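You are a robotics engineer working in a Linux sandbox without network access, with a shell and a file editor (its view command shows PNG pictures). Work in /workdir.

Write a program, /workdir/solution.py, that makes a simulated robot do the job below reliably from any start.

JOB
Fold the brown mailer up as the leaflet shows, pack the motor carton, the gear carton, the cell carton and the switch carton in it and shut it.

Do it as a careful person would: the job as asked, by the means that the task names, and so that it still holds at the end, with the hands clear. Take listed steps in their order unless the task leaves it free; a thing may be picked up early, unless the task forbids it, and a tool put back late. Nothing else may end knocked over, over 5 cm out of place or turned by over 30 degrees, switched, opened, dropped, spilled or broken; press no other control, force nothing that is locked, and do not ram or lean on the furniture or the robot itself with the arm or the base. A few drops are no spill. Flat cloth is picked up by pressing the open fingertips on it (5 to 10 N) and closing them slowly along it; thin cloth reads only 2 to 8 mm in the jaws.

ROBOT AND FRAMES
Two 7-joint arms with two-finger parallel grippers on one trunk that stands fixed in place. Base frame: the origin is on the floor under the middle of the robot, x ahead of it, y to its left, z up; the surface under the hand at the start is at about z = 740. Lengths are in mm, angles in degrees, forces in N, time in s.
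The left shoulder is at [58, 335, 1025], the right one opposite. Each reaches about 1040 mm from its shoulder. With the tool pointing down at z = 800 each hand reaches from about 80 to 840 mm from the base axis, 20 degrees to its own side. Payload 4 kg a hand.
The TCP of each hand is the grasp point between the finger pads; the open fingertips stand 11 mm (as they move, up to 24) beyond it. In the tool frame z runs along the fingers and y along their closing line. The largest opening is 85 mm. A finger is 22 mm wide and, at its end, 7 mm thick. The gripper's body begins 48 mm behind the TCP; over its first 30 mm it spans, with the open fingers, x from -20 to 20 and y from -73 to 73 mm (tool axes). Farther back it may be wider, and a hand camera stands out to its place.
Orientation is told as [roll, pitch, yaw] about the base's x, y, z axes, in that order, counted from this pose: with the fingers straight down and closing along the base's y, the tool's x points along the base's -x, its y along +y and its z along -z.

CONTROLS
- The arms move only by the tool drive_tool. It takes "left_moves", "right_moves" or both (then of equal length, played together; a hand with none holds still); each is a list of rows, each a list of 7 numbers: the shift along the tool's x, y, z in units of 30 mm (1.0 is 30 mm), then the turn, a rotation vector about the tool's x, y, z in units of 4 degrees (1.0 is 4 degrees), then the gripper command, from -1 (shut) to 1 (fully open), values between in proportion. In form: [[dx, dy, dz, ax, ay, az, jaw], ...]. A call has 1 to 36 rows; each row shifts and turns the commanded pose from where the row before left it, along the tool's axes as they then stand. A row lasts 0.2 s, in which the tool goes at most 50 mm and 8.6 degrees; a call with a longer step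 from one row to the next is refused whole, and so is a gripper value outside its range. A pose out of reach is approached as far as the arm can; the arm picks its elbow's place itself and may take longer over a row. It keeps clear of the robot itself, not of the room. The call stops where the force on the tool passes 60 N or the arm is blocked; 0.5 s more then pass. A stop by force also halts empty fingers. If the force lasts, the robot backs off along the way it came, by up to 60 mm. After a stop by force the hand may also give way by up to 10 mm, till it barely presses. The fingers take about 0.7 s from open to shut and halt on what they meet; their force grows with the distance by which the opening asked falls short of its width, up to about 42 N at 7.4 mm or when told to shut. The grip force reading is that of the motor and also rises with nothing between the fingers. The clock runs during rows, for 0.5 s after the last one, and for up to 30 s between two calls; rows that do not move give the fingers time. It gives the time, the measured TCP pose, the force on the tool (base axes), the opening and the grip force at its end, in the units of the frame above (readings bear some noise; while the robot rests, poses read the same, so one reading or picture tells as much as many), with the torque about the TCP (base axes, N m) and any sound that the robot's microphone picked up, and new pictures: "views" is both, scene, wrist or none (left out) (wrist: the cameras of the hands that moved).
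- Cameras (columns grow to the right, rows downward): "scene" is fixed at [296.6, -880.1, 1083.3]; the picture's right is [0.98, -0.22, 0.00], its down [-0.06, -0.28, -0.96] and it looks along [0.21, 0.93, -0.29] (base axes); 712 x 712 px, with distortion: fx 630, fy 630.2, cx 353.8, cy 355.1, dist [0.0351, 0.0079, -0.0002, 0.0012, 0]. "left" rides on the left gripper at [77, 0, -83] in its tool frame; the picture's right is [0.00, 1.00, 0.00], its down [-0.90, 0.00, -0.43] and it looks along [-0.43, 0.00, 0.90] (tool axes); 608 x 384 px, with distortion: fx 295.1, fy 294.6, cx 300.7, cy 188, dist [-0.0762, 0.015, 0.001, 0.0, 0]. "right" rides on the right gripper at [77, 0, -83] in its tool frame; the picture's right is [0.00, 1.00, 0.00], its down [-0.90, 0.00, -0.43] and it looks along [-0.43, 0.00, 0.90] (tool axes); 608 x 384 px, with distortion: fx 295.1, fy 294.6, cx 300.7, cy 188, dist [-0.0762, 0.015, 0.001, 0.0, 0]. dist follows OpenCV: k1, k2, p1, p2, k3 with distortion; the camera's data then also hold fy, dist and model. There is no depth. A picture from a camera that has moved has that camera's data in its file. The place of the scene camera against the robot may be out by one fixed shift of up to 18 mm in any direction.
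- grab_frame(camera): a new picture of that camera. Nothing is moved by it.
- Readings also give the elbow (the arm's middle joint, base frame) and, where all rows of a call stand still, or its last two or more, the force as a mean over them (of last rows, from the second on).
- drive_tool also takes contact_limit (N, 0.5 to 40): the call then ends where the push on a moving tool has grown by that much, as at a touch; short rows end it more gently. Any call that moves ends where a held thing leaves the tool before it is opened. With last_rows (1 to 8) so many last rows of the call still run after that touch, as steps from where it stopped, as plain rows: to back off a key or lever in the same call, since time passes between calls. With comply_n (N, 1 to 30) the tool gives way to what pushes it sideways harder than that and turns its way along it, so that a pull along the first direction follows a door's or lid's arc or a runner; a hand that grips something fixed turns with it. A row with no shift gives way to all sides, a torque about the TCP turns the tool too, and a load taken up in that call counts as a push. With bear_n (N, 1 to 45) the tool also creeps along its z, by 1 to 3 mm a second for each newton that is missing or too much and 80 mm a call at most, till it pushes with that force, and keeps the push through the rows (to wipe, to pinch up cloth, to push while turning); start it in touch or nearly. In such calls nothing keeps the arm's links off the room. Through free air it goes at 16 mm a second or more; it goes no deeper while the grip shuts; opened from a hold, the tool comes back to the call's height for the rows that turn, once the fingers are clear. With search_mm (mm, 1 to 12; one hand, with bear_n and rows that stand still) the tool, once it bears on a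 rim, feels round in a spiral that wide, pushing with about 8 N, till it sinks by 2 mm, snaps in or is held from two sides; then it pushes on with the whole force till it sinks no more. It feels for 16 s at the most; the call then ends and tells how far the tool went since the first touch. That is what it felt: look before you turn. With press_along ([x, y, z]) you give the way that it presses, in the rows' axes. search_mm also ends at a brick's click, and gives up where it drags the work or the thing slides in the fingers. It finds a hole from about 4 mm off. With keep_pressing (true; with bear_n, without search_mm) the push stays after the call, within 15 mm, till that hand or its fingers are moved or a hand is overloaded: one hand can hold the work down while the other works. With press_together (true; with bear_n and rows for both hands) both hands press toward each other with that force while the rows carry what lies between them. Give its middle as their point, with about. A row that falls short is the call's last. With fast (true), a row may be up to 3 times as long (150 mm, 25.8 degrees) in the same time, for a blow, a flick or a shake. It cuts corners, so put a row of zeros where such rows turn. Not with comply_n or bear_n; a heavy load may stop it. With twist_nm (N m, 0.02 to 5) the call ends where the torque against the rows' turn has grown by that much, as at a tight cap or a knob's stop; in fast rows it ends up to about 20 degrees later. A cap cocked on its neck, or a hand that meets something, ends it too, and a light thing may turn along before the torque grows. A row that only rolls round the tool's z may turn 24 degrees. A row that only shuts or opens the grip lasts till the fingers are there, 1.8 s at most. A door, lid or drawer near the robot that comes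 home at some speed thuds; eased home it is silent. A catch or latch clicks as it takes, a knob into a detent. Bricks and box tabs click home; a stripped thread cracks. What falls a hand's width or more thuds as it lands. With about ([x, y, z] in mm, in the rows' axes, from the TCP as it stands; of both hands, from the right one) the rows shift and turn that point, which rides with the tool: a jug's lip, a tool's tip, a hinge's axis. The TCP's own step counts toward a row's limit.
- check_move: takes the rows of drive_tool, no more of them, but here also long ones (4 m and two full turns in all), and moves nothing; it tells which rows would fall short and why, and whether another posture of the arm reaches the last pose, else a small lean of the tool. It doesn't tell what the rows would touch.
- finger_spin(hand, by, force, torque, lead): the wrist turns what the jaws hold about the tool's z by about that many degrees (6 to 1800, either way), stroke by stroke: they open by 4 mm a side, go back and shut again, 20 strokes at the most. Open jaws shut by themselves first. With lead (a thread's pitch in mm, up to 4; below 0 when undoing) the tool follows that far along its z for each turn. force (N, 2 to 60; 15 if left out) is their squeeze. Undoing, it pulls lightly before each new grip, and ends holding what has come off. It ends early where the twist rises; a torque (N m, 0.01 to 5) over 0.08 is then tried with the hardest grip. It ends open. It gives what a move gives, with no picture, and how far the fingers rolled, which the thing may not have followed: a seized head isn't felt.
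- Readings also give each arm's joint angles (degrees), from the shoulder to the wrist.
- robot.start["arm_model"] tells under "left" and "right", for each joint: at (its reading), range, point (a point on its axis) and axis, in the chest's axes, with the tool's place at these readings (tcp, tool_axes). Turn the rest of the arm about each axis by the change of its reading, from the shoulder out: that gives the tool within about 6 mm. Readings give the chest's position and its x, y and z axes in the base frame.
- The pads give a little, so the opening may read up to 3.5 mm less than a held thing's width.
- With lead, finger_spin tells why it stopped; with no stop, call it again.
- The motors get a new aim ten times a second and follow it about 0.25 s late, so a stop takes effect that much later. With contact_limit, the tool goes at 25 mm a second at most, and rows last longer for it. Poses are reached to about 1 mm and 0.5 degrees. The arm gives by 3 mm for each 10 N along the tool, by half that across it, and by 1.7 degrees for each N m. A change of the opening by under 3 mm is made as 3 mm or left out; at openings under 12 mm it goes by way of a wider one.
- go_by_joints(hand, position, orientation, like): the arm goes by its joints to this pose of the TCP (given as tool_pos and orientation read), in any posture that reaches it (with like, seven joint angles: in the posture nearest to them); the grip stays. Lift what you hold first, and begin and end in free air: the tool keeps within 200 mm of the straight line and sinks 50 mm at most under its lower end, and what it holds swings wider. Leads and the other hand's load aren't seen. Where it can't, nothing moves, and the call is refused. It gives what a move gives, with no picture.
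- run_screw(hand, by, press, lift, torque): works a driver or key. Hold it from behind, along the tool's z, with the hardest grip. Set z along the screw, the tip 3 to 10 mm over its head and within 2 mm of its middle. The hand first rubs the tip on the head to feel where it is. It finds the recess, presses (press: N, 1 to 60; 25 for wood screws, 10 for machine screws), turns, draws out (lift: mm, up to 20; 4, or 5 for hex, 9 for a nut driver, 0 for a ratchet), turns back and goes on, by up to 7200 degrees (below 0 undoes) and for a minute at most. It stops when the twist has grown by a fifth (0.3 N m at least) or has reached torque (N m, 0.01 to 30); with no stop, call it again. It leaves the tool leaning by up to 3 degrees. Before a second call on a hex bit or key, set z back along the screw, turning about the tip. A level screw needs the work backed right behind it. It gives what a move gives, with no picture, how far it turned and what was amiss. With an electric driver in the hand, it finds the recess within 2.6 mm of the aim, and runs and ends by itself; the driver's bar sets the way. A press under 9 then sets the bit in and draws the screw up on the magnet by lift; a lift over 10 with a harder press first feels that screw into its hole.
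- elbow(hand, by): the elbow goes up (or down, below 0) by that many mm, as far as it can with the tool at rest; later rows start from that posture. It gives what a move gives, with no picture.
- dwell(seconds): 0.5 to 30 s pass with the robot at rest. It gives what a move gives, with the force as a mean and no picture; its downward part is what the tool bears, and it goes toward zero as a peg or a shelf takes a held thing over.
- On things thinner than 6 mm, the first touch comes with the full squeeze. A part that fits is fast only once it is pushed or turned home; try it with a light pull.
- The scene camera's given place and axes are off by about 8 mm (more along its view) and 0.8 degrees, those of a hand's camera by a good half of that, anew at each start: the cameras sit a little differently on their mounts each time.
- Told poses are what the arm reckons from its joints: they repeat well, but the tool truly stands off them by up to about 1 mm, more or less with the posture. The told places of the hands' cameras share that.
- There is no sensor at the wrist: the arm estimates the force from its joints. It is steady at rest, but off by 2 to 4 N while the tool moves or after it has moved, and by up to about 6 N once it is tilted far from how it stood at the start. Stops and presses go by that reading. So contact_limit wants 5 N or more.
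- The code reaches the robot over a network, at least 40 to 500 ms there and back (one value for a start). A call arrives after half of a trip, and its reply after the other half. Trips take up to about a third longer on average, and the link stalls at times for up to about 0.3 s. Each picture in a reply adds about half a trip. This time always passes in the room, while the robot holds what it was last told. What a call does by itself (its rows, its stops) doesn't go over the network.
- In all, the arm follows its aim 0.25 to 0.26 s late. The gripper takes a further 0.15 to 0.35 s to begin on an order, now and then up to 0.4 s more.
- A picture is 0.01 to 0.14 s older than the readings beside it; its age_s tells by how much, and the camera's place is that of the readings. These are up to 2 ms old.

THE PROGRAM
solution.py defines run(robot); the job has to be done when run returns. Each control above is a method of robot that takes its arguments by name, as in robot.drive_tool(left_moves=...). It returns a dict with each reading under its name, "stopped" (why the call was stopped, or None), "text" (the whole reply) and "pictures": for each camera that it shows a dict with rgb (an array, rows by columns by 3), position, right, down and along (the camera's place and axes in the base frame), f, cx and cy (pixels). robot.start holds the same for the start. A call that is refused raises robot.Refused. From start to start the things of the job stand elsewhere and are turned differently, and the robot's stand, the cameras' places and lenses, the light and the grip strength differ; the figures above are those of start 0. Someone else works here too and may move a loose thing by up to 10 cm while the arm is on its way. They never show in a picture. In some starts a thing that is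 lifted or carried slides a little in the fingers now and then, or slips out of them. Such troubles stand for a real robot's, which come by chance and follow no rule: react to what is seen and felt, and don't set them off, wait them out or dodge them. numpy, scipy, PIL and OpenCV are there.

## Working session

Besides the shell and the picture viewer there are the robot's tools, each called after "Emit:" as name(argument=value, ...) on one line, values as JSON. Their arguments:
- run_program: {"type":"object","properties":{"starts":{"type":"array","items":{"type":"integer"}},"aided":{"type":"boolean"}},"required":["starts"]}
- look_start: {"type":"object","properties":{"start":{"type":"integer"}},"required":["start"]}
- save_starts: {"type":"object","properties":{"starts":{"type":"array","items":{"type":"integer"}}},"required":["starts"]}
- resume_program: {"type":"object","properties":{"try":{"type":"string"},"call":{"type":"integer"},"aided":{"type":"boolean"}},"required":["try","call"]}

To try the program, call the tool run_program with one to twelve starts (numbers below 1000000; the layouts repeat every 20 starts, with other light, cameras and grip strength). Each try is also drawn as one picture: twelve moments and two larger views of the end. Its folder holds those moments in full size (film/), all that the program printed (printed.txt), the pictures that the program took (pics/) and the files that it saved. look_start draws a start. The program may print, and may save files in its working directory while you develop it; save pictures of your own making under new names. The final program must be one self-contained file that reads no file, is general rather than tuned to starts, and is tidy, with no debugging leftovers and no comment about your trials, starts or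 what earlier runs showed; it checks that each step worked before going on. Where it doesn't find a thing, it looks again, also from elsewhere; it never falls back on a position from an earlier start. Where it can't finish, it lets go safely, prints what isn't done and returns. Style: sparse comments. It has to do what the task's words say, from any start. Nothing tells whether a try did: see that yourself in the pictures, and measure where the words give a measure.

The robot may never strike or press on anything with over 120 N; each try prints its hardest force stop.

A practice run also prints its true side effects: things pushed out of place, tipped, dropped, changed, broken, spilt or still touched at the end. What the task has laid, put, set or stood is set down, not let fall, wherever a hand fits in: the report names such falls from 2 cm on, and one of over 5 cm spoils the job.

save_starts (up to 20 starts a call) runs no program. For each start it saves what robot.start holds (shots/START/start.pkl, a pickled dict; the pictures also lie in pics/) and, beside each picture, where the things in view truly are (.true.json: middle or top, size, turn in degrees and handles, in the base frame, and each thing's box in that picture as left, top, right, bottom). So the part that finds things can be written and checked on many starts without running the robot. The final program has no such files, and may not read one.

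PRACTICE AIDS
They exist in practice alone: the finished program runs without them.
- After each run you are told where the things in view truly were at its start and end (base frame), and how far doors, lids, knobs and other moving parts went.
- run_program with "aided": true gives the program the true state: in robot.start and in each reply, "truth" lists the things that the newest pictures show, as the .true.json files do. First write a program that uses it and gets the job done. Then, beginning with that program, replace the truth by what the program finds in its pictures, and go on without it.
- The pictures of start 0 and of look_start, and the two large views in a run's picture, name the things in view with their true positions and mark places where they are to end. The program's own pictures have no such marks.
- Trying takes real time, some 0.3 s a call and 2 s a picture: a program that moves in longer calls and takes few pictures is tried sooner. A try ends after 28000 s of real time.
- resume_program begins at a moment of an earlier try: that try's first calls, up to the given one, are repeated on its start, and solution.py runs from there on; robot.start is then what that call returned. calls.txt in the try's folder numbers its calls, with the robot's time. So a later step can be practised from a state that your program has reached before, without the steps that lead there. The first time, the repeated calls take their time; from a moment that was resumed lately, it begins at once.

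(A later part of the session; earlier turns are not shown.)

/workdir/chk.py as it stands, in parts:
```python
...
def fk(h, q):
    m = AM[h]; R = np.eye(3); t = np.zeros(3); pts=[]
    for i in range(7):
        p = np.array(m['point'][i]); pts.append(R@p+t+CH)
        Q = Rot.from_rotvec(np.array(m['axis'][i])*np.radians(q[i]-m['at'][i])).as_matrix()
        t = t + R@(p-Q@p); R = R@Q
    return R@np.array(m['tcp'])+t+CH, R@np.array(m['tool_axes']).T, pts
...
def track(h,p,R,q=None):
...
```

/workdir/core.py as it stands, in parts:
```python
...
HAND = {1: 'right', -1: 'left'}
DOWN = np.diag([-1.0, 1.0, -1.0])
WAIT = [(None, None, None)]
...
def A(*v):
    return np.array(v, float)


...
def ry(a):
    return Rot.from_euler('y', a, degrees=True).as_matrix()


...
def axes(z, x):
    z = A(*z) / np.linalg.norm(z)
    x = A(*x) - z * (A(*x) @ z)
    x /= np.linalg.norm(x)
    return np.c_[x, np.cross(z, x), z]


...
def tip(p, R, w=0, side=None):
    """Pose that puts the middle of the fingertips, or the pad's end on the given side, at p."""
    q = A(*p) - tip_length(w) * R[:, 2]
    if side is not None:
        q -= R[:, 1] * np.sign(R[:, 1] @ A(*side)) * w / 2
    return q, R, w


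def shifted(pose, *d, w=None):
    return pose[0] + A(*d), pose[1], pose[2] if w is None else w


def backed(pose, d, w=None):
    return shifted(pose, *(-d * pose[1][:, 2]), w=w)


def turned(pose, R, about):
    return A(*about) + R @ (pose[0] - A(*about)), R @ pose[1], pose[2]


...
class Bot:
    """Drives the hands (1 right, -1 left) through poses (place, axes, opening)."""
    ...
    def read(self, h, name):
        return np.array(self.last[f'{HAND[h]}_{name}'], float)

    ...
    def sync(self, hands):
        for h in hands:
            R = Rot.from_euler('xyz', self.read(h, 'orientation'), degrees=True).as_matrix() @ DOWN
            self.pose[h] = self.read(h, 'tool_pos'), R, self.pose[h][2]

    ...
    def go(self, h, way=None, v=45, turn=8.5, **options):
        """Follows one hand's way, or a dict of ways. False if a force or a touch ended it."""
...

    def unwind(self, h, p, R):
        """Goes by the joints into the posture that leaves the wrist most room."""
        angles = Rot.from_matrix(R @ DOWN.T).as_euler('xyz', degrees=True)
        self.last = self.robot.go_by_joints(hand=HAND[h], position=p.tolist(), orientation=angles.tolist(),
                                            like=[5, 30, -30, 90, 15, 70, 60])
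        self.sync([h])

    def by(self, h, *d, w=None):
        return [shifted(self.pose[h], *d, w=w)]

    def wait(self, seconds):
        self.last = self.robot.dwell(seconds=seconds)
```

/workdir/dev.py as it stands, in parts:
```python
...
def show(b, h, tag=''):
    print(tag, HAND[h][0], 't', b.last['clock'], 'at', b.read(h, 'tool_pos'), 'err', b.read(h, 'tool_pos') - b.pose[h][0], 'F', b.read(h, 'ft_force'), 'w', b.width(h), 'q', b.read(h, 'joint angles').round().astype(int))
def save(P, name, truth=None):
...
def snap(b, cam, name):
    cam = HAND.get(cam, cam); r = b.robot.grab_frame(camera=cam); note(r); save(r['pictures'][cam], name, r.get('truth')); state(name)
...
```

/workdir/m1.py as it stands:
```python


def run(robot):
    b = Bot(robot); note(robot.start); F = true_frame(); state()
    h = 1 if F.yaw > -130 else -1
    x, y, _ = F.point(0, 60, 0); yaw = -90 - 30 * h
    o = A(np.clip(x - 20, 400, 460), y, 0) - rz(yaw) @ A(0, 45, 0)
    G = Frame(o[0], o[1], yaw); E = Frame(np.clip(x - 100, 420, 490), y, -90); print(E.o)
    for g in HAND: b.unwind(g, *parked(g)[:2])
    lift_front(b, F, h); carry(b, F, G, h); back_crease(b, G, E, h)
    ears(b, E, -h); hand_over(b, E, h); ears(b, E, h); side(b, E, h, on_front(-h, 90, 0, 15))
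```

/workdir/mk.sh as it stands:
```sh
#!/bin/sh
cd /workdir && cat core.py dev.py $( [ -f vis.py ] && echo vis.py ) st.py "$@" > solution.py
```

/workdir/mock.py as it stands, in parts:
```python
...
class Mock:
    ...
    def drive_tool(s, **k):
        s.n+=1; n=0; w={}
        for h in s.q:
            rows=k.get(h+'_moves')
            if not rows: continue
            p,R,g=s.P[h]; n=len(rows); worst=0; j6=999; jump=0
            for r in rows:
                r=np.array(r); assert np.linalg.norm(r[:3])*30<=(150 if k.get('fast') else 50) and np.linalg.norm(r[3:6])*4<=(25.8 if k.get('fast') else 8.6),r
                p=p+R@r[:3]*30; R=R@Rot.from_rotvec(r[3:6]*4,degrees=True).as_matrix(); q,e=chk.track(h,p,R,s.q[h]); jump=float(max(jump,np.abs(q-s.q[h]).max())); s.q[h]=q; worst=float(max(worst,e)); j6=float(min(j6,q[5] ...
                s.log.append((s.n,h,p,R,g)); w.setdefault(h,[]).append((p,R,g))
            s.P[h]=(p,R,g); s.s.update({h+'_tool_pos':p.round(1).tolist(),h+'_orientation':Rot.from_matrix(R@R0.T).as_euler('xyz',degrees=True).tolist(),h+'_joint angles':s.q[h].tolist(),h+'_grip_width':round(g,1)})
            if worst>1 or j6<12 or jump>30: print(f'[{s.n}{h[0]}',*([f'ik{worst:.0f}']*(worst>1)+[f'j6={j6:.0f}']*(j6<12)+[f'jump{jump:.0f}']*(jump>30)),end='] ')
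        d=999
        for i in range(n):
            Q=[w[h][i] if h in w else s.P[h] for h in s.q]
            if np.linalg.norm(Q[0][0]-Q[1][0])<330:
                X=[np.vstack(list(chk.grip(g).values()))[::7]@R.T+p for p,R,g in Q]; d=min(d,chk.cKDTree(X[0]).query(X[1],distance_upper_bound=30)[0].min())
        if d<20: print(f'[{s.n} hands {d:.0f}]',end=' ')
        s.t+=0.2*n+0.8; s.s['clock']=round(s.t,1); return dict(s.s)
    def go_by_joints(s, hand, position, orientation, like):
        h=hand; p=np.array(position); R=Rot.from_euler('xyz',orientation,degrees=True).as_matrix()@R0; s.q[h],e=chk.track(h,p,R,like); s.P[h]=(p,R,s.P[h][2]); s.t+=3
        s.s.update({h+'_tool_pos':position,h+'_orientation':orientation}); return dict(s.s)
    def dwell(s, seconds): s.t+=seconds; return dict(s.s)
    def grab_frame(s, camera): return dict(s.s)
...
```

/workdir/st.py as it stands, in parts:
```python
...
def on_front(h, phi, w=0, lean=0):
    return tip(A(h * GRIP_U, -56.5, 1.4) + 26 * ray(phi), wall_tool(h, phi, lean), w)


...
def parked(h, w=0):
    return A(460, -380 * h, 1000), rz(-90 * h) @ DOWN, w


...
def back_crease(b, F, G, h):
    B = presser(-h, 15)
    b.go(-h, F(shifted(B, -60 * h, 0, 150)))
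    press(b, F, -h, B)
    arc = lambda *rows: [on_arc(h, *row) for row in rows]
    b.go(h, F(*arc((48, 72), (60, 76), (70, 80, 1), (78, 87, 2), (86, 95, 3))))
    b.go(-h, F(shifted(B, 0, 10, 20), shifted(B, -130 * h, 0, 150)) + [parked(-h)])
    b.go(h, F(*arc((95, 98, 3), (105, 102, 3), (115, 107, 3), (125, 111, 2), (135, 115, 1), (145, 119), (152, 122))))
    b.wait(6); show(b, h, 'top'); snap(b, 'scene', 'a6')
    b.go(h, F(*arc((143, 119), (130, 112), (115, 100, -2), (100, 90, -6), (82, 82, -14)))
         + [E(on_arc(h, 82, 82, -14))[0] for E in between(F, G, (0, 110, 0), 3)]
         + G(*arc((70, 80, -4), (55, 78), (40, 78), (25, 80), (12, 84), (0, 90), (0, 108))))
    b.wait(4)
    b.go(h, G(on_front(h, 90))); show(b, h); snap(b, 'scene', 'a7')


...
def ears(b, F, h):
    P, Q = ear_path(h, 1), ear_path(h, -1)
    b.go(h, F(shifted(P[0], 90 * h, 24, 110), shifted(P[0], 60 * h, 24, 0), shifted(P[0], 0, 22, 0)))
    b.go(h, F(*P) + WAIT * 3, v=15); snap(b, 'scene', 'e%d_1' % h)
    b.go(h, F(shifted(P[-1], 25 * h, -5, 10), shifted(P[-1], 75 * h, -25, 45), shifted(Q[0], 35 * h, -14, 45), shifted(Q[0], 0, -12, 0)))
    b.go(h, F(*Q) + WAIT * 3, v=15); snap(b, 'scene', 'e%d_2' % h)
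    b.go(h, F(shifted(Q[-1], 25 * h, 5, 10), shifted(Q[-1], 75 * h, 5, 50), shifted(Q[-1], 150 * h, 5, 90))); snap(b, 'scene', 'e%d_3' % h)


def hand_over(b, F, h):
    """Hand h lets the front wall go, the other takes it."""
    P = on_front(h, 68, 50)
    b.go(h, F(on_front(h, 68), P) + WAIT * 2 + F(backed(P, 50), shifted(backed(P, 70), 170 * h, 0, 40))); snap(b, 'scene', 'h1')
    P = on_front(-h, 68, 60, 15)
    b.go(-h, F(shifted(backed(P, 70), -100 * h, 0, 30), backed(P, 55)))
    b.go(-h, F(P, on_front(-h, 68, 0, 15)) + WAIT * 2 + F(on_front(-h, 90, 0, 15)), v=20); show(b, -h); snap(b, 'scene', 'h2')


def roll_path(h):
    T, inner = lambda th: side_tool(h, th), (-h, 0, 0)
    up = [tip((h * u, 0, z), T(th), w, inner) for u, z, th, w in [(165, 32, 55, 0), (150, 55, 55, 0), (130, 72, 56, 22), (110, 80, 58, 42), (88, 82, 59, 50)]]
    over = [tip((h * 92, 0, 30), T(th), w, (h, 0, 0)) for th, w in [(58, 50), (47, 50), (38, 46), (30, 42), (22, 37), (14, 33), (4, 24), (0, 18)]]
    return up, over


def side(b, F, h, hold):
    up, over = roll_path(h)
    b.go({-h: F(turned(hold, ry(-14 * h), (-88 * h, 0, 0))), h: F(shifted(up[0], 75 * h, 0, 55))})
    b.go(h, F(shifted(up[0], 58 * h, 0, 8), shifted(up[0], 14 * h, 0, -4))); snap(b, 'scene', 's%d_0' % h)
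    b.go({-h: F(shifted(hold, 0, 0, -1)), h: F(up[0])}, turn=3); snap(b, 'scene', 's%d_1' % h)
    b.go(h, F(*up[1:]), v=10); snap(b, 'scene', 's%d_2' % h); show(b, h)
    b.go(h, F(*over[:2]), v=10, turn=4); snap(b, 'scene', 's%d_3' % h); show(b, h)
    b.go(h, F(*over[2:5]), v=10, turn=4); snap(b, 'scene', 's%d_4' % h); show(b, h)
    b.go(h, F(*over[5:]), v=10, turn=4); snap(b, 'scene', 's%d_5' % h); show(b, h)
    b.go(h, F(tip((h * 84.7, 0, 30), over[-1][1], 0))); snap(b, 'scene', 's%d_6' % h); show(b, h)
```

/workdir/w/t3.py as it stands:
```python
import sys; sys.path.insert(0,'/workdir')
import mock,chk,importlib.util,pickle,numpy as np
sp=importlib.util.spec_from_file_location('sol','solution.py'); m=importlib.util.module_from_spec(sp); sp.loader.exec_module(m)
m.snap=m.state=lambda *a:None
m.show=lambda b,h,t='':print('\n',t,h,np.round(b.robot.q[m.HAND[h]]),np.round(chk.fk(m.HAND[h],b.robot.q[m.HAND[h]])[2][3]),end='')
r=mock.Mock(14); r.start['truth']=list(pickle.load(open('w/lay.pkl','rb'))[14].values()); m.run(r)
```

View /workdir/w/m.png

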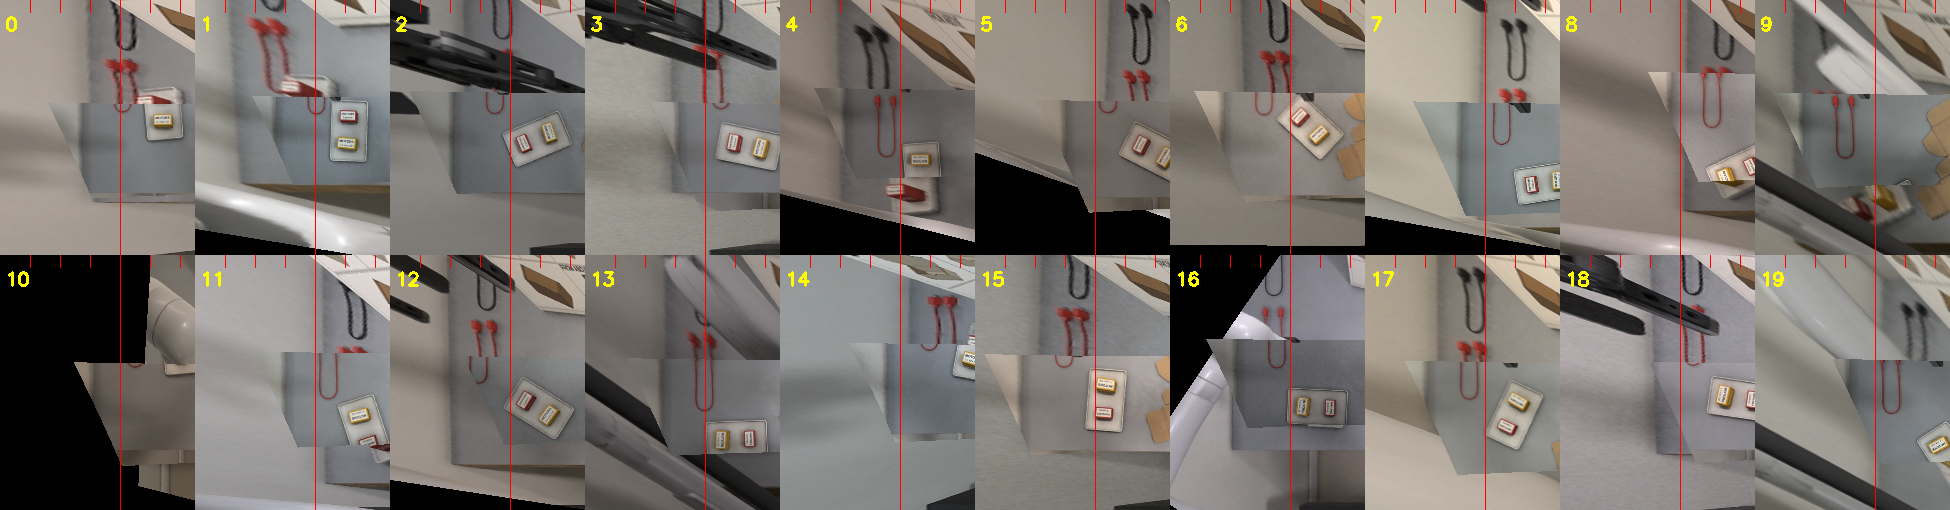

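```bash
cd /workdir
python - <<'E'
s=open('core.py').read()
a=s.index("    def unwind"); e=s.index("    def by(self")
s=s[:a]+'''    def posture(self, h, p, R, inward):
        """Joint angles for a pose, with the upper arm turned in by so much and the wrist unflipped."""
        model, chest = self.robot.start['arm_model'][HAND[h]], A(*self.robot.start['chest position'])

        def tool(q):
            Q, t = np.eye(3), chest
            for point, axis, angle in zip(model['point'], model['axis'], np.radians(q - model['at'])):
                J = Rot.from_rotvec(A(*axis) * angle).as_matrix()
                t, Q = t + Q @ (point - J @ point), Q @ J
            return Q @ model['tcp'] + t, Q @ np.transpose(model['tool_axes'])

        def miss(rest, p, R):
            t, Q = tool(np.r_[inward, rest])
            return np.r_[t - p, 200 * Rot.from_matrix(R.T @ Q).as_rotvec()]

        q = A(inward, 35, -15, 90, 10, 60, 70)
        p0, R0 = tool(q)
        turn = Rot.from_matrix(R0.T @ R).as_rotvec()
        for t in (0.25, 0.5, 0.75, 1):
            aim = p0 + t * (p - p0), R0 @ Rot.from_rotvec(t * turn).as_matrix()
            q[1:] = least_squares(miss, q[1:], args=aim, max_nfev=8).x
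        return q

    def swing(self, h, pose, inward=0):
        """Goes to a pose in free air by the joints, so that the elbow stays up and off the room's walls."""
        p, R, w = pose
        angles = Rot.from_matrix(R @ DOWN.T).as_euler('xyz', degrees=True)
        self.last = self.robot.go_by_joints(hand=HAND[h], position=p.tolist(), orientation=angles.tolist(),
                                            like=self.posture(h, p, R, inward).tolist())
        self.sync([h])

    def elbow_up(self, h):
        self.last = self.robot.elbow(hand=HAND[h], by=200)

'''+s[e:]
open('core.py','w').write(s)

s=open('st.py').read()
s=s.replace("A(460, -380 * h, 1000)","A(470, -330 * h, 1020)")
a=s.index("    b.go(-h, F(shifted(B, 0, 10, 20)"); e=s.index("    b.go(h, F(*arc((143, 119)")
s=s[:a]+'''    S = tip((-35 * h, 76, 2), ry(-20 * h) @ axes((0, 0, -1), (0, -1, 0)))
    b.go(-h, F(shifted(B, 0, 10, 20), shifted(B, -110 * h, 10, 170)))
    b.go(h, F(*arc((95, 98, 3), (105, 102, 3), (115, 107, 3), (125, 112, 2), (135, 117, 1), (146, 122))))
    S = tip((-35 * h, 72, 1), ry(-20 * h) @ axes((0, 0, -1), (0, 1, 0)))
    b.go(-h, F(shifted(S, -20 * h, 0, 110), shifted(S, 0, 0, 35))); snap(b, 'scene', 'a5')
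    b.go({h: F(*arc((152, 125), (160, 129), (168, 134))), -h: F(shifted(S, 0, 0, 10), shifted(S, 0, 0, 4), S)}, v=10)
    b.wait(5); show(b, h, 'top'); show(b, -h); snap(b, 'scene', 'a6')
    b.go({h: F(*arc((160, 129), (152, 125), (152, 125))), -h: F(shifted(S, 0, 0, 20), shifted(S, -20 * h, 0, 90), shifted(S, -180 * h, -10, 200))})
'''+s[e:]
s=s.replace("    S = tip((-35 * h, 76, 2), ry(-20 * h) @ axes((0, 0, -1), (0, -1, 0)))\n","")
s=s.replace("    b.go(h, F(*arc((143, 119)","    b.swing(-h, parked(-h))\n    b.go(h, F(*arc((143, 119)")
s=s.replace("    b.go(h, F(shifted(P[0], 90 * h, 24, 110), shifted(P[0], 60 * h, 24, 0), shifted(P[0], 0, 22, 0)))","    b.swing(h, F(shifted(P[0], 70 * h, 10, 130))[0], 6); show(b, h, 'swung')\n    b.go(h, F(shifted(P[0], 55 * h, 16, 20), shifted(P[0], 35 * h, 16, 0), shifted(P[0], 0, 14, 0)))")
s=s.replace("b.go(h, F(shifted(Q[-1], 25 * h, 5, 10), shifted(Q[-1], 75 * h, 5, 50), shifted(Q[-1], 150 * h, 5, 90)))","b.go(h, F(shifted(Q[-1], 25 * h, 5, 10), shifted(Q[-1], 75 * h, 5, 50), shifted(Q[-1], 130 * h, 20, 120)))")
s=s.replace("    b.go(-h, F(shifted(backed(P, 70), -100 * h, 0, 30), backed(P, 55)))","    b.swing(-h, F(shifted(backed(P, 70), -70 * h, 0, 50))[0])\n    b.go(-h, F(backed(P, 55)))")
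s=s.replace("[(165, 32, 55, 0), (150, 55, 55, 0)","[(196, 22, 45, 0), (176, 36, 51, 0), (152, 57, 55, 0)")
a=s.index("    b.go({-h: F(turned(hold"); e=s.index("    b.go(h, F(*over[:2])")
s=s[:a]+'''    b.go({-h: F(turned(hold, ry(-17 * h), (-88 * h, 0, 0))), h: F(shifted(up[0], 34 * h, 0, 110))})
    b.go(h, F(shifted(up[0], 30 * h, 0, 10), shifted(up[0], 15 * h, 0, 0), up[0])); snap(b, 'scene', 's%d_0' % h)
    b.go({-h: F(turned(hold, ry(-9 * h), (-88 * h, 0, 0)), shifted(hold, 0, 0, -1)), h: F(*up[:2])}, turn=3); snap(b, 'scene', 's%d_1' % h)
    b.go(h, F(*up[2:]), v=10); snap(b, 'scene', 's%d_2' % h); show(b, h)
'''+s[e:]
open('st.py','w').write(s)
s=open('m1.py').read()
s=s.replace("b.unwind(g, *parked(g)[:2])","b.swing(g, parked(g))").replace("30 * h","35 * h").replace("400, 460","400, 450").replace("np.clip(x - 100, 420, 490)","490")
open('m1.py','w').write(s)
s=open('dev.py').read()
s=s.replace("'q', b.read(h, 'joint angles').round().astype(int))","'q', b.read(h, 'joint angles').round().astype(int), 'el', b.read(h, 'elbow').round()[1])")
open('dev.py','w').write(s)
s=open('mock.py').read()
s=s.replace("worst=0;","worst=0; el=0;").replace("s.q[h]=q; worst","s.q[h]=q; el=max(el,abs(chk.fk(h,q)[2][3][1])); worst").replace("or jump>30:","or jump>30 or el>420:").replace("*(jump>30))","*(jump>30)+[f'el{el:.0f}']*int(el>420))")
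s=s.replace("s.q[h],e=chk.track(h,p,R,like);","s.q[h],e=chk.track(h,p,R,like); (e>1 or np.abs(s.q[h]-like).max()>12) and print('[swing',h[0],np.round(like),round(e),end='] ');")
s=s.replace("    def dwell(","    def elbow(s, hand, by): return dict(s.s)\n    def dwell(")
open('mock.py','w').write(s)
E
python -c "
import pickle; s=pickle.load(open('/workdir/shots/14/start.pkl','rb')); print(list(s.keys()))"; ./mk.sh m1.py; python mock.py 14 13 8 7 6 9
```

```text
['stopped', 'text', 'clock', 'left_tool_pos', 'left_orientation', 'left_ft_force', 'left_torque', 'left_grip_width', 'left_finger_force', 'left_joint angles', 'left_elbow', 'right_tool_pos', 'right_orientation', 'right_ft_force', 'right_torque', 'right_grip_width', 'right_finger_force', 'right_joint angles', 'right_elbow', 'chest position', 'chest axes', 'pictures', 'arm_model']
start 14 [490.  -38.2 740. ]
[swing l [  6.  39.  20.  98. -65.  68. 221.] 0] [21l el594] [22l j6=-20 el568] [23l j6=-19 el642] [24l el608] [25l el655] [26r j6=2] [27l j6=-10 jump35] [28l j6=-40 jump42] [swing r [  6.  43.  35.  95. -67.  82. 229.] 0] [29r el648] [30r j6=-17 el641] [31r j6=-13 el701] [32r el678] [33r el692] [34l j6=-42] [34r el703] [35r el703] [36l j6=-41] [36r el692] [37r el690] [38r el665] [39r el627] [40r el515] time 122
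start 13 [490.   73.1 740. ]
[2l j6=8] [3l j6=6] [7r j6=6] [swing l [  6.  47.  43.  93. -69.  89. 232.] 0] [21l el667] [22l j6=-13 el668] [23l j6=-7 el718] [24l el699] [25l el703] [27l j6=-22] [28l j6=-32 jump33] [swing r [  6.  38.  13.  98. -64.  63. 218.] 0] [29r el564] [30r j6=-21 el532] [31r j6=-20 el603] [32r el568] [33r el633] [34r el656] [35r el657] [36r el640] [37r el639] [38r el598] [39r el529] time 124
start 8 [490.  -88.3 740. ]
[1r el478] [4r el494] [5r el492] [6r el523] [7r el523] [9r el625] [13r el421] [14l ik8] [15r el491] [17r el490] [18r el477] [19r el464] [swing l [  6.  38.  11.  98. -64.  60. 216.] 0] [21l el551] [22l j6=-21 el516] [23l j6=-20 el584] [24l j6=12 el549] [25l el622] [26r jump31] [swing r [  6.  48.  47.  92. -70.  93. 234.] 0] [29r el675] [30r j6=-12 el679] [31r j6=0 el723] [32r el707] [33r el708] [34r el714] [35r el714] [36r el705] [37r el702] [38r el683] [39r el659] [40r el563] [41r el459] time 129
start 7 [490.  -43.1 740. ]
[1r j6=2] [2r j6=-5] [3r j6=-5] [8r j6=1] [swing r [  6.  44.  36.  95. -67.  83. 229.] 0] [21r el651] [22r j6=-16 el645] [23r j6=-12 el704] [24r el681] [25r el694] [27r j6=-15] [28r j6=-25] [swing l [  6.  39.  19.  98. -65.  68. 221.] 0] [29l el590] [30l j6=-20 el563] [31l j6=-19 el637] [32l el603] [33l el652] [34l el672] [35l el673] [36l el658] [37l el656] [38l el620] [39l el558] [40l el434] time 127
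start 6 [490.  159.5 740. ]
[swing l [  6.  62.  70.  86. -81. 115. 241.] 0] [21l el700] [22l el715] [23l el740] [24l el728] [25l el721] [27l j6=-23 jump58 el500] [28l j6=-32 el502] [swing r [  6.  39.  -2.  97. -61.  49. 208.] 0] [29r el484] [30r j6=-19 el441] [31r j6=-19 el485] [32r j6=0 el455] [33r el564] [34r el595] [35r el595] [36r el572] [37r el571] [38r el520] [39r el439] time 123
start 9 [490.  160.9 740. ]
[swing l [  6.  63.  71.  85. -81. 116. 241.] 0] [21l el700] [22l el716] [23l el740] [24l el728] [25l el722] [27l j6=-22 jump58 el500] [28l j6=-32 el503] [swing r [  6.  39.  -3.  97. -61.  49. 208.] 0] [29r el482] [30r j6=-19 el440] [31r j6=-19 el483] [32r j6=0 el454] [33r el563] [34r el594] [35r el594] [36r el571] [37r el570] [38r el519] [39r el438] time 124
```

```bash
cd /workdir && sed -i 's/^        return q$/        return (q + 180) % 360 - 180/' core.py && ./mk.sh m1.py; python mock.py 14 13 8 6; python w/t3.py | tail -11
```

```text
start 14 [490.  -38.2 740. ]
[26r j6=2] [27l j6=-10 jump35] [28l j6=-40 jump42] [34l j6=-42] [36l j6=-41] time 122
start 13 [490.   73.1 740. ]
[2l j6=8] [3l j6=6] [7r j6=6] [27l j6=-22] [28l j6=-32 jump33] time 124
start 8 [490.  -88.3 740. ]
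[1r el478] [4r el494] [5r el492] [6r el523] [7r el523] [9r el625] [13r el421] [14l ik8] [15r el491] [17r el490] [18r el477] [19r el464] [26r jump31] time 129
start 6 [490.  159.5 740. ]
[27l j6=-23 jump58 el500] [28l j6=-32 el502] [40r ik15] [41r ik13] time 123
 top 1 [ -0.  68.  -7.  52. -20.  95.  55.] [ 451. -336. 1180.]
  -1 [ 23.  54.  -8.  81. -17.  49.  19.] [ 375.  202. 1273.]
  1 [ 25.  38. -10. 106.  11.  36.  49.] [ 299. -224. 1355.]
 swung -1 [   6.   39.   21.   98.  -65.   69. -138.] [ 327.  306. 1349.][26r j6=2] [27l j6=-10 jump35] [28l j6=-40 jump42] 
  -1 [ 51.  41.  30. 109. 125. -40. -73.] [ 242.  117. 1339.]
 swung 1 [   6.   43.   35.   95.  -67.   82. -131.] [ 350. -307. 1328.][34l j6=-42] [36l j6=-41] 
  1 [  -6.   55.    9.  108.  -72.   71. -107.] [ 401. -371. 1268.]
  1 [   4.   48.   11.  110.  -73.   59. -115.] [ 375. -312. 1303.]
  1 [  31.   42.   28.  108.  -60.   48. -142.] [ 306. -190. 1336.]
  1 [  62.   55.   62.  100.  -56.   61. -159.] [ 233.  -26. 1259.]
  1 [  63.   57.   65.  101.  -59.   64. -157.] [ 231.  -17. 1248.]
```

```bash
cd /workdir && python - <<'E'
s=open('st.py').read()
a=s.index("    P = on_front(h, 68, 50)"); e=s.index("def roll_path")
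s=s[:a]+'''    P = on_front(h, 76, 50)
    b.go(h, F(on_front(h, 76), P) + WAIT * 2 + F(backed(P, 50), shifted(backed(P, 70), 170 * h, 40, 60))); snap(b, 'scene', 'h1')
    P = on_front(-h, 76, 60, 10)
    b.swing(-h, F(shifted(backed(P, 70), -50 * h, 10, 40))[0], -5)
    b.go(-h, F(backed(P, 55)))
    b.go(-h, F(P, on_front(-h, 76, 0, 10)) + WAIT * 2 + F(on_front(-h, 91, 0, 10)), v=20); show(b, -h); snap(b, 'scene', 'h2')


'''+s[e:]
open('st.py','w').write(s)
E
sed -i 's/on_front(-h, 90, 0, 15)/on_front(-h, 91, 0, 10)/' m1.py; ./mk.sh m1.py; python mock.py 14 13 8 6 7
```

```text
start 14 [490.  -38.2 740. ]
[34l el421] time 121
start 13 [490.   73.1 740. ]
[2l j6=8] [3l j6=6] [7r j6=6] [27l j6=10] [28l j6=1] [34l el452] [36l el429] time 124
start 8 [490.  -88.3 740. ]
[1r el478] [4r el494] [5r el492] [6r el523] [7r el523] [9r el625] [13r el421] [14l ik8] [15r el491] [17r el490] [18r el477] [19r el464] [26r el450] time 129
start 6 [490.  159.5 740. ]
[27l j6=10] [28l j6=-2] [34l el432] [40r ik15] [41r ik13] time 123
start 7 [490.  -43.1 740. ]
[1r j6=2] [2r j6=-5] [3r j6=-5] [8r j6=1] [28r j6=3] [34r el450] [36r el428] time 127
```

Emit:
run_program(starts=[14], aided=true)

```text
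start 14: the program ran to its end; ended at 163 s after 67 calls; force stops 1, the hardest at 64 N; side effects: kit mailer front is still touched; kit mailer right side is still touched; kit mailer right inner is still touched; picture: runs/020_start14/film.png
truly, at the start (base frame, mm): brown mailer middle [558.0, -33.0, 741.0], turned -95.0 degrees; motor carton middle [634.0, 253.0, 755.0], turned -105.0 degrees; brown mailer inside top [562.0, -33.0, 743.0], turned -95.0 degrees; gear carton middle [632.0, -413.0, 754.0], turned -84.0 degrees; cell carton middle [544.0, -423.0, 753.0], turned -88.0 degrees; switch carton middle [720.0, 237.0, 753.0], turned -101.0 degrees; brown mailer left inner wall middle [573.0, 148.0, 741.0], turned to 0.0 degrees (shut 90.0, open 0.0); brown mailer left wall top middle [571.0, 116.0, 741.0], turned to 0.0 degrees (shut 90.0, open 0.0); brown mailer left front ear middle [483.0, 84.0, 741.0], turned to -0.0 degrees (shut 90.0, open 0.0); brown mailer left outer wall middle [568.0, 84.0, 741.0], turned to -0.0 degrees (shut 90.0, open 0.0); brown mailer right inner wall middle [543.0, -214.0, 741.0], turned to 0.0 degrees (shut 90.0, open 0.0); brown mailer right wall top middle [545.0, -182.0, 741.0], turned to 0.0 degrees (shut 90.0, open 0.0); brown mailer left back ear middle [651.0, 70.0, 741.0], turned to 0.0 degrees (shut 90.0, open 0.0); brown mailer right front ear middle [465.0, -135.0, 741.0], turned to -0.0 degrees (shut 90.0, open 0.0); brown mailer right outer wall middle [548.0, -150.0, 741.0], turned to -0.0 degrees (shut 90.0, open 0.0); white kit tray middle [677.0, 245.0, 745.0], turned -101.0 degrees
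truly, at the end (base frame, mm): brown mailer middle [492.0, -40.0, 741.0], turned -89.0 degrees; motor carton middle [634.0, 253.0, 755.0], turned -105.0 degrees; brown mailer inside top [496.0, -40.0, 743.0], turned -89.0 degrees; gear carton middle [632.0, -413.0, 754.0], turned -84.0 degrees; cell carton middle [544.0, -423.0, 753.0], turned -88.0 degrees; switch carton middle [720.0, 237.0, 753.0], turned -101.0 degrees; brown mailer right wall top middle [493.0, -127.0, 802.0], turned to 36.5 degrees (shut 90.0, open 0.0); brown mailer right inner wall middle [493.0, -110.0, 781.0], turned to 112.7 degrees (shut 90.0, open 0.0); brown mailer right outer wall middle [493.0, -129.0, 771.0], turned to 89.4 degrees (shut 90.0, open 0.0); brown mailer left front ear middle [459.0, 51.0, 769.0], turned to 74.1 degrees (shut 90.0, open 0.0); brown mailer right front ear middle [462.0, -126.0, 769.0], turned to 89.5 degrees (shut 90.0, open 0.0); brown mailer right back ear middle [532.0, -125.0, 775.0], turned to 89.3 degrees (shut 90.0, open 0.0); brown mailer front wall middle [436.0, -41.0, 770.0], turned to 90.4 degrees (shut 90.0, open 0.0); brown mailer left outer wall middle [491.0, 77.0, 744.0], turned to 4.6 degrees (shut 90.0, open 0.0); brown mailer right lid wing middle [571.0, -138.0, 853.0], turned to 0.5 degrees (shut 90.0, open 0.0); brown mailer left back ear middle [533.0, 56.0, 774.0], turned to 64.0 degrees (shut 90.0, open 0.0)
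truly, parts that move: brown mailer left inner wall turns from 90 (shut) to 0 (open) degrees: 0 at the start, 0 to 0 on the way, -0 at the end; brown mailer left wall top turns from 90 (shut) to 0 (open) degrees: 0 at the start, 0 to 0.3 on the way, 0.3 at the end; brown mailer left front ear turns from 90 (shut) to 0 (open) degrees: -0 at the start, -0 to 138.5 on the way, 74.1 at the end; brown mailer left outer wall turns from 90 (shut) to 0 (open) degrees: -0 at the start, -2.5 to 16.9 on the way, 4.6 at the end; brown mailer right inner wall turns from 90 (shut) to 0 (open) degrees: 0 at the start, 0 to 112.7 on the way, 112.7 at the end; brown mailer right wall top turns from 90 (shut) to 0 (open) degrees: 0 at the start, 0 to 62.6 on the way, 36.5 at the end; brown mailer left back ear turns from 90 (shut) to 0 (open) degrees: 0 at the start, -2.5 to 121.2 on the way, 64 at the end; brown mailer right front ear turns from 90 (shut) to 0 (open) degrees: -0 at the start, -0 to 148.8 on the way, 89.5 at the end
r [ 1.8 -0.2 -5.3] F [ 0.9  0.8 -0.6] w 2.8 q [ 27  39  -8 107  10  35  49] el -216.0
   a7 [493.0, -44.0, 742.0] -90.0 0 bw=69 fw=89 lbe=-2 l=8
swung l t 86.5 at [568.5 169.4 910.4] err [0. 0. 0.] F [ 1.   0.1 -0.5] w 0.0 q [   6   39   20   98  -65   69 -138] el 308.0
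   e-1_1 [493.0, -44.0, 742.0] -90.0 0 bw=84 fw=89 lbe=121 l=8
   e-1_2 [493.0, -44.0, 742.0] -90.0 0 bw=84 fw=89 lbe=64 lfe=138 l=8
   e-1_3 [493.0, -43.0, 742.0] -90.0 0 bw=78 fw=89 lbe=64 lfe=74 l=8
   h1 [493.0, -44.0, 741.0] -90.0 0 bw=78 fw=89 lbe=64 lfe=74 l=8
 l t 116.5 at [435.5  24.4 794.3] err [1.1 0.4 3.1] F [-0.6  1.6  5.7] w 2.8 q [  2  52 -52 103  48  43  14] el 324.0
   h2 [492.0, -42.0, 742.0] -90.0 0 bw=76 fw=90 lbe=64 lfe=74 l=8
swung r t 129.0 at [ 568.2 -245.9  910.9] err [0. 0. 0.] F [-0.1 -1.  -1.1] w 50.4 q [   6   43   34   95  -66   81 -132] el -308.0
   e1_1 [492.0, -42.0, 742.0] -90.0 0 bw=80 fw=90 lbe=64 lfe=74 l=8 rbe=137
   e1_2 [492.0, -42.0, 742.0] -90.0 0 bw=80 fw=90 lbe=64 lfe=74 l=8 rbe=74 rfe=149
   e1_3 [491.0, -43.0, 742.0] -90.0 0 bw=76 fw=90 lbe=64 lfe=74 l=8 rbe=74 rfe=80
   s1_0 [492.0, -39.0, 768.0] -91.0 17 bw=76 fw=89 lbe=64 lfe=76 low=17 l=8 rbe=74 rfe=80
   s1_1 [491.0, -42.0, 742.0] -90.0 0 bw=76 fw=90 lbe=64 lfe=74 low=5 l=8 rbe=74 rfe=81 riw=9 row=24 rwt=11
   s1_2 [492.0, -42.0, 742.0] -90.0 0 bw=76 fw=90 lbe=64 lfe=74 low=5 l=8 rbe=91 rfe=90 riw=6 row=90 rwt=8
 r t 152.5 at [ 490.  -157.4  812.3] err [ 0.  -0.2  0.8] F [ 0.9 -3.2 -0.7] w 50.0 q [   1   56   19  108  -77   78 -105] el -332.0
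   s1_3 [492.0, -40.0, 742.0] -89.0 0 bw=76 fw=90 lbe=64 lfe=74 low=5 l=8 rbe=100 rfe=90 riw=14 row=90 rwt=63
 r t 155.0 at [ 490.7 -130.1  805.5] err [ 0.7 -1.4  2.8] F [-0.2 -4.4  1.7] w 50.8 q [  12   50   23  111  -78   68 -112] el -272.0
   s1_4 [492.0, -40.0, 741.0] -89.0 0 bw=76 fw=90 lbe=64 lfe=74 low=5 l=8 rbe=95 rfe=90 riw=69 row=90 rwt=51
 r t 158.0 at [ 489.7 -120.4  801.7] err [-0.3  1.3  3.4] F [1.5 0.7 1.3] w 37.4 q [  34   43   33  108  -63   51 -140] el -175.0
   s1_5 [492.0, -40.0, 741.0] -89.0 0 bw=76 fw=90 lbe=64 lfe=74 low=5 l=8 rbe=89 rfe=90 riw=108 row=89 rwt=40
 r t 160.7 at [ 489.7 -118.7  800.5] err [-0.3  2.5  6.1] F [-0.4  0.4  8.5] w 24.1 q [  54   47   47  101  -44   52 -168] el -82.0
   s1_6 [492.0, -40.0, 741.0] -89.0 0 bw=76 fw=90 lbe=64 lfe=74 low=5 l=8 rbe=89 rfe=90 riw=112 row=89 rwt=37
 r t 162.7 at [ 489.8 -118.9  800.5] err [-0.2  4.   6.3] F [-0.8  2.3  8.4] w 23.1 q [  54   47   47  100  -44   52 -168] el -80.0
```

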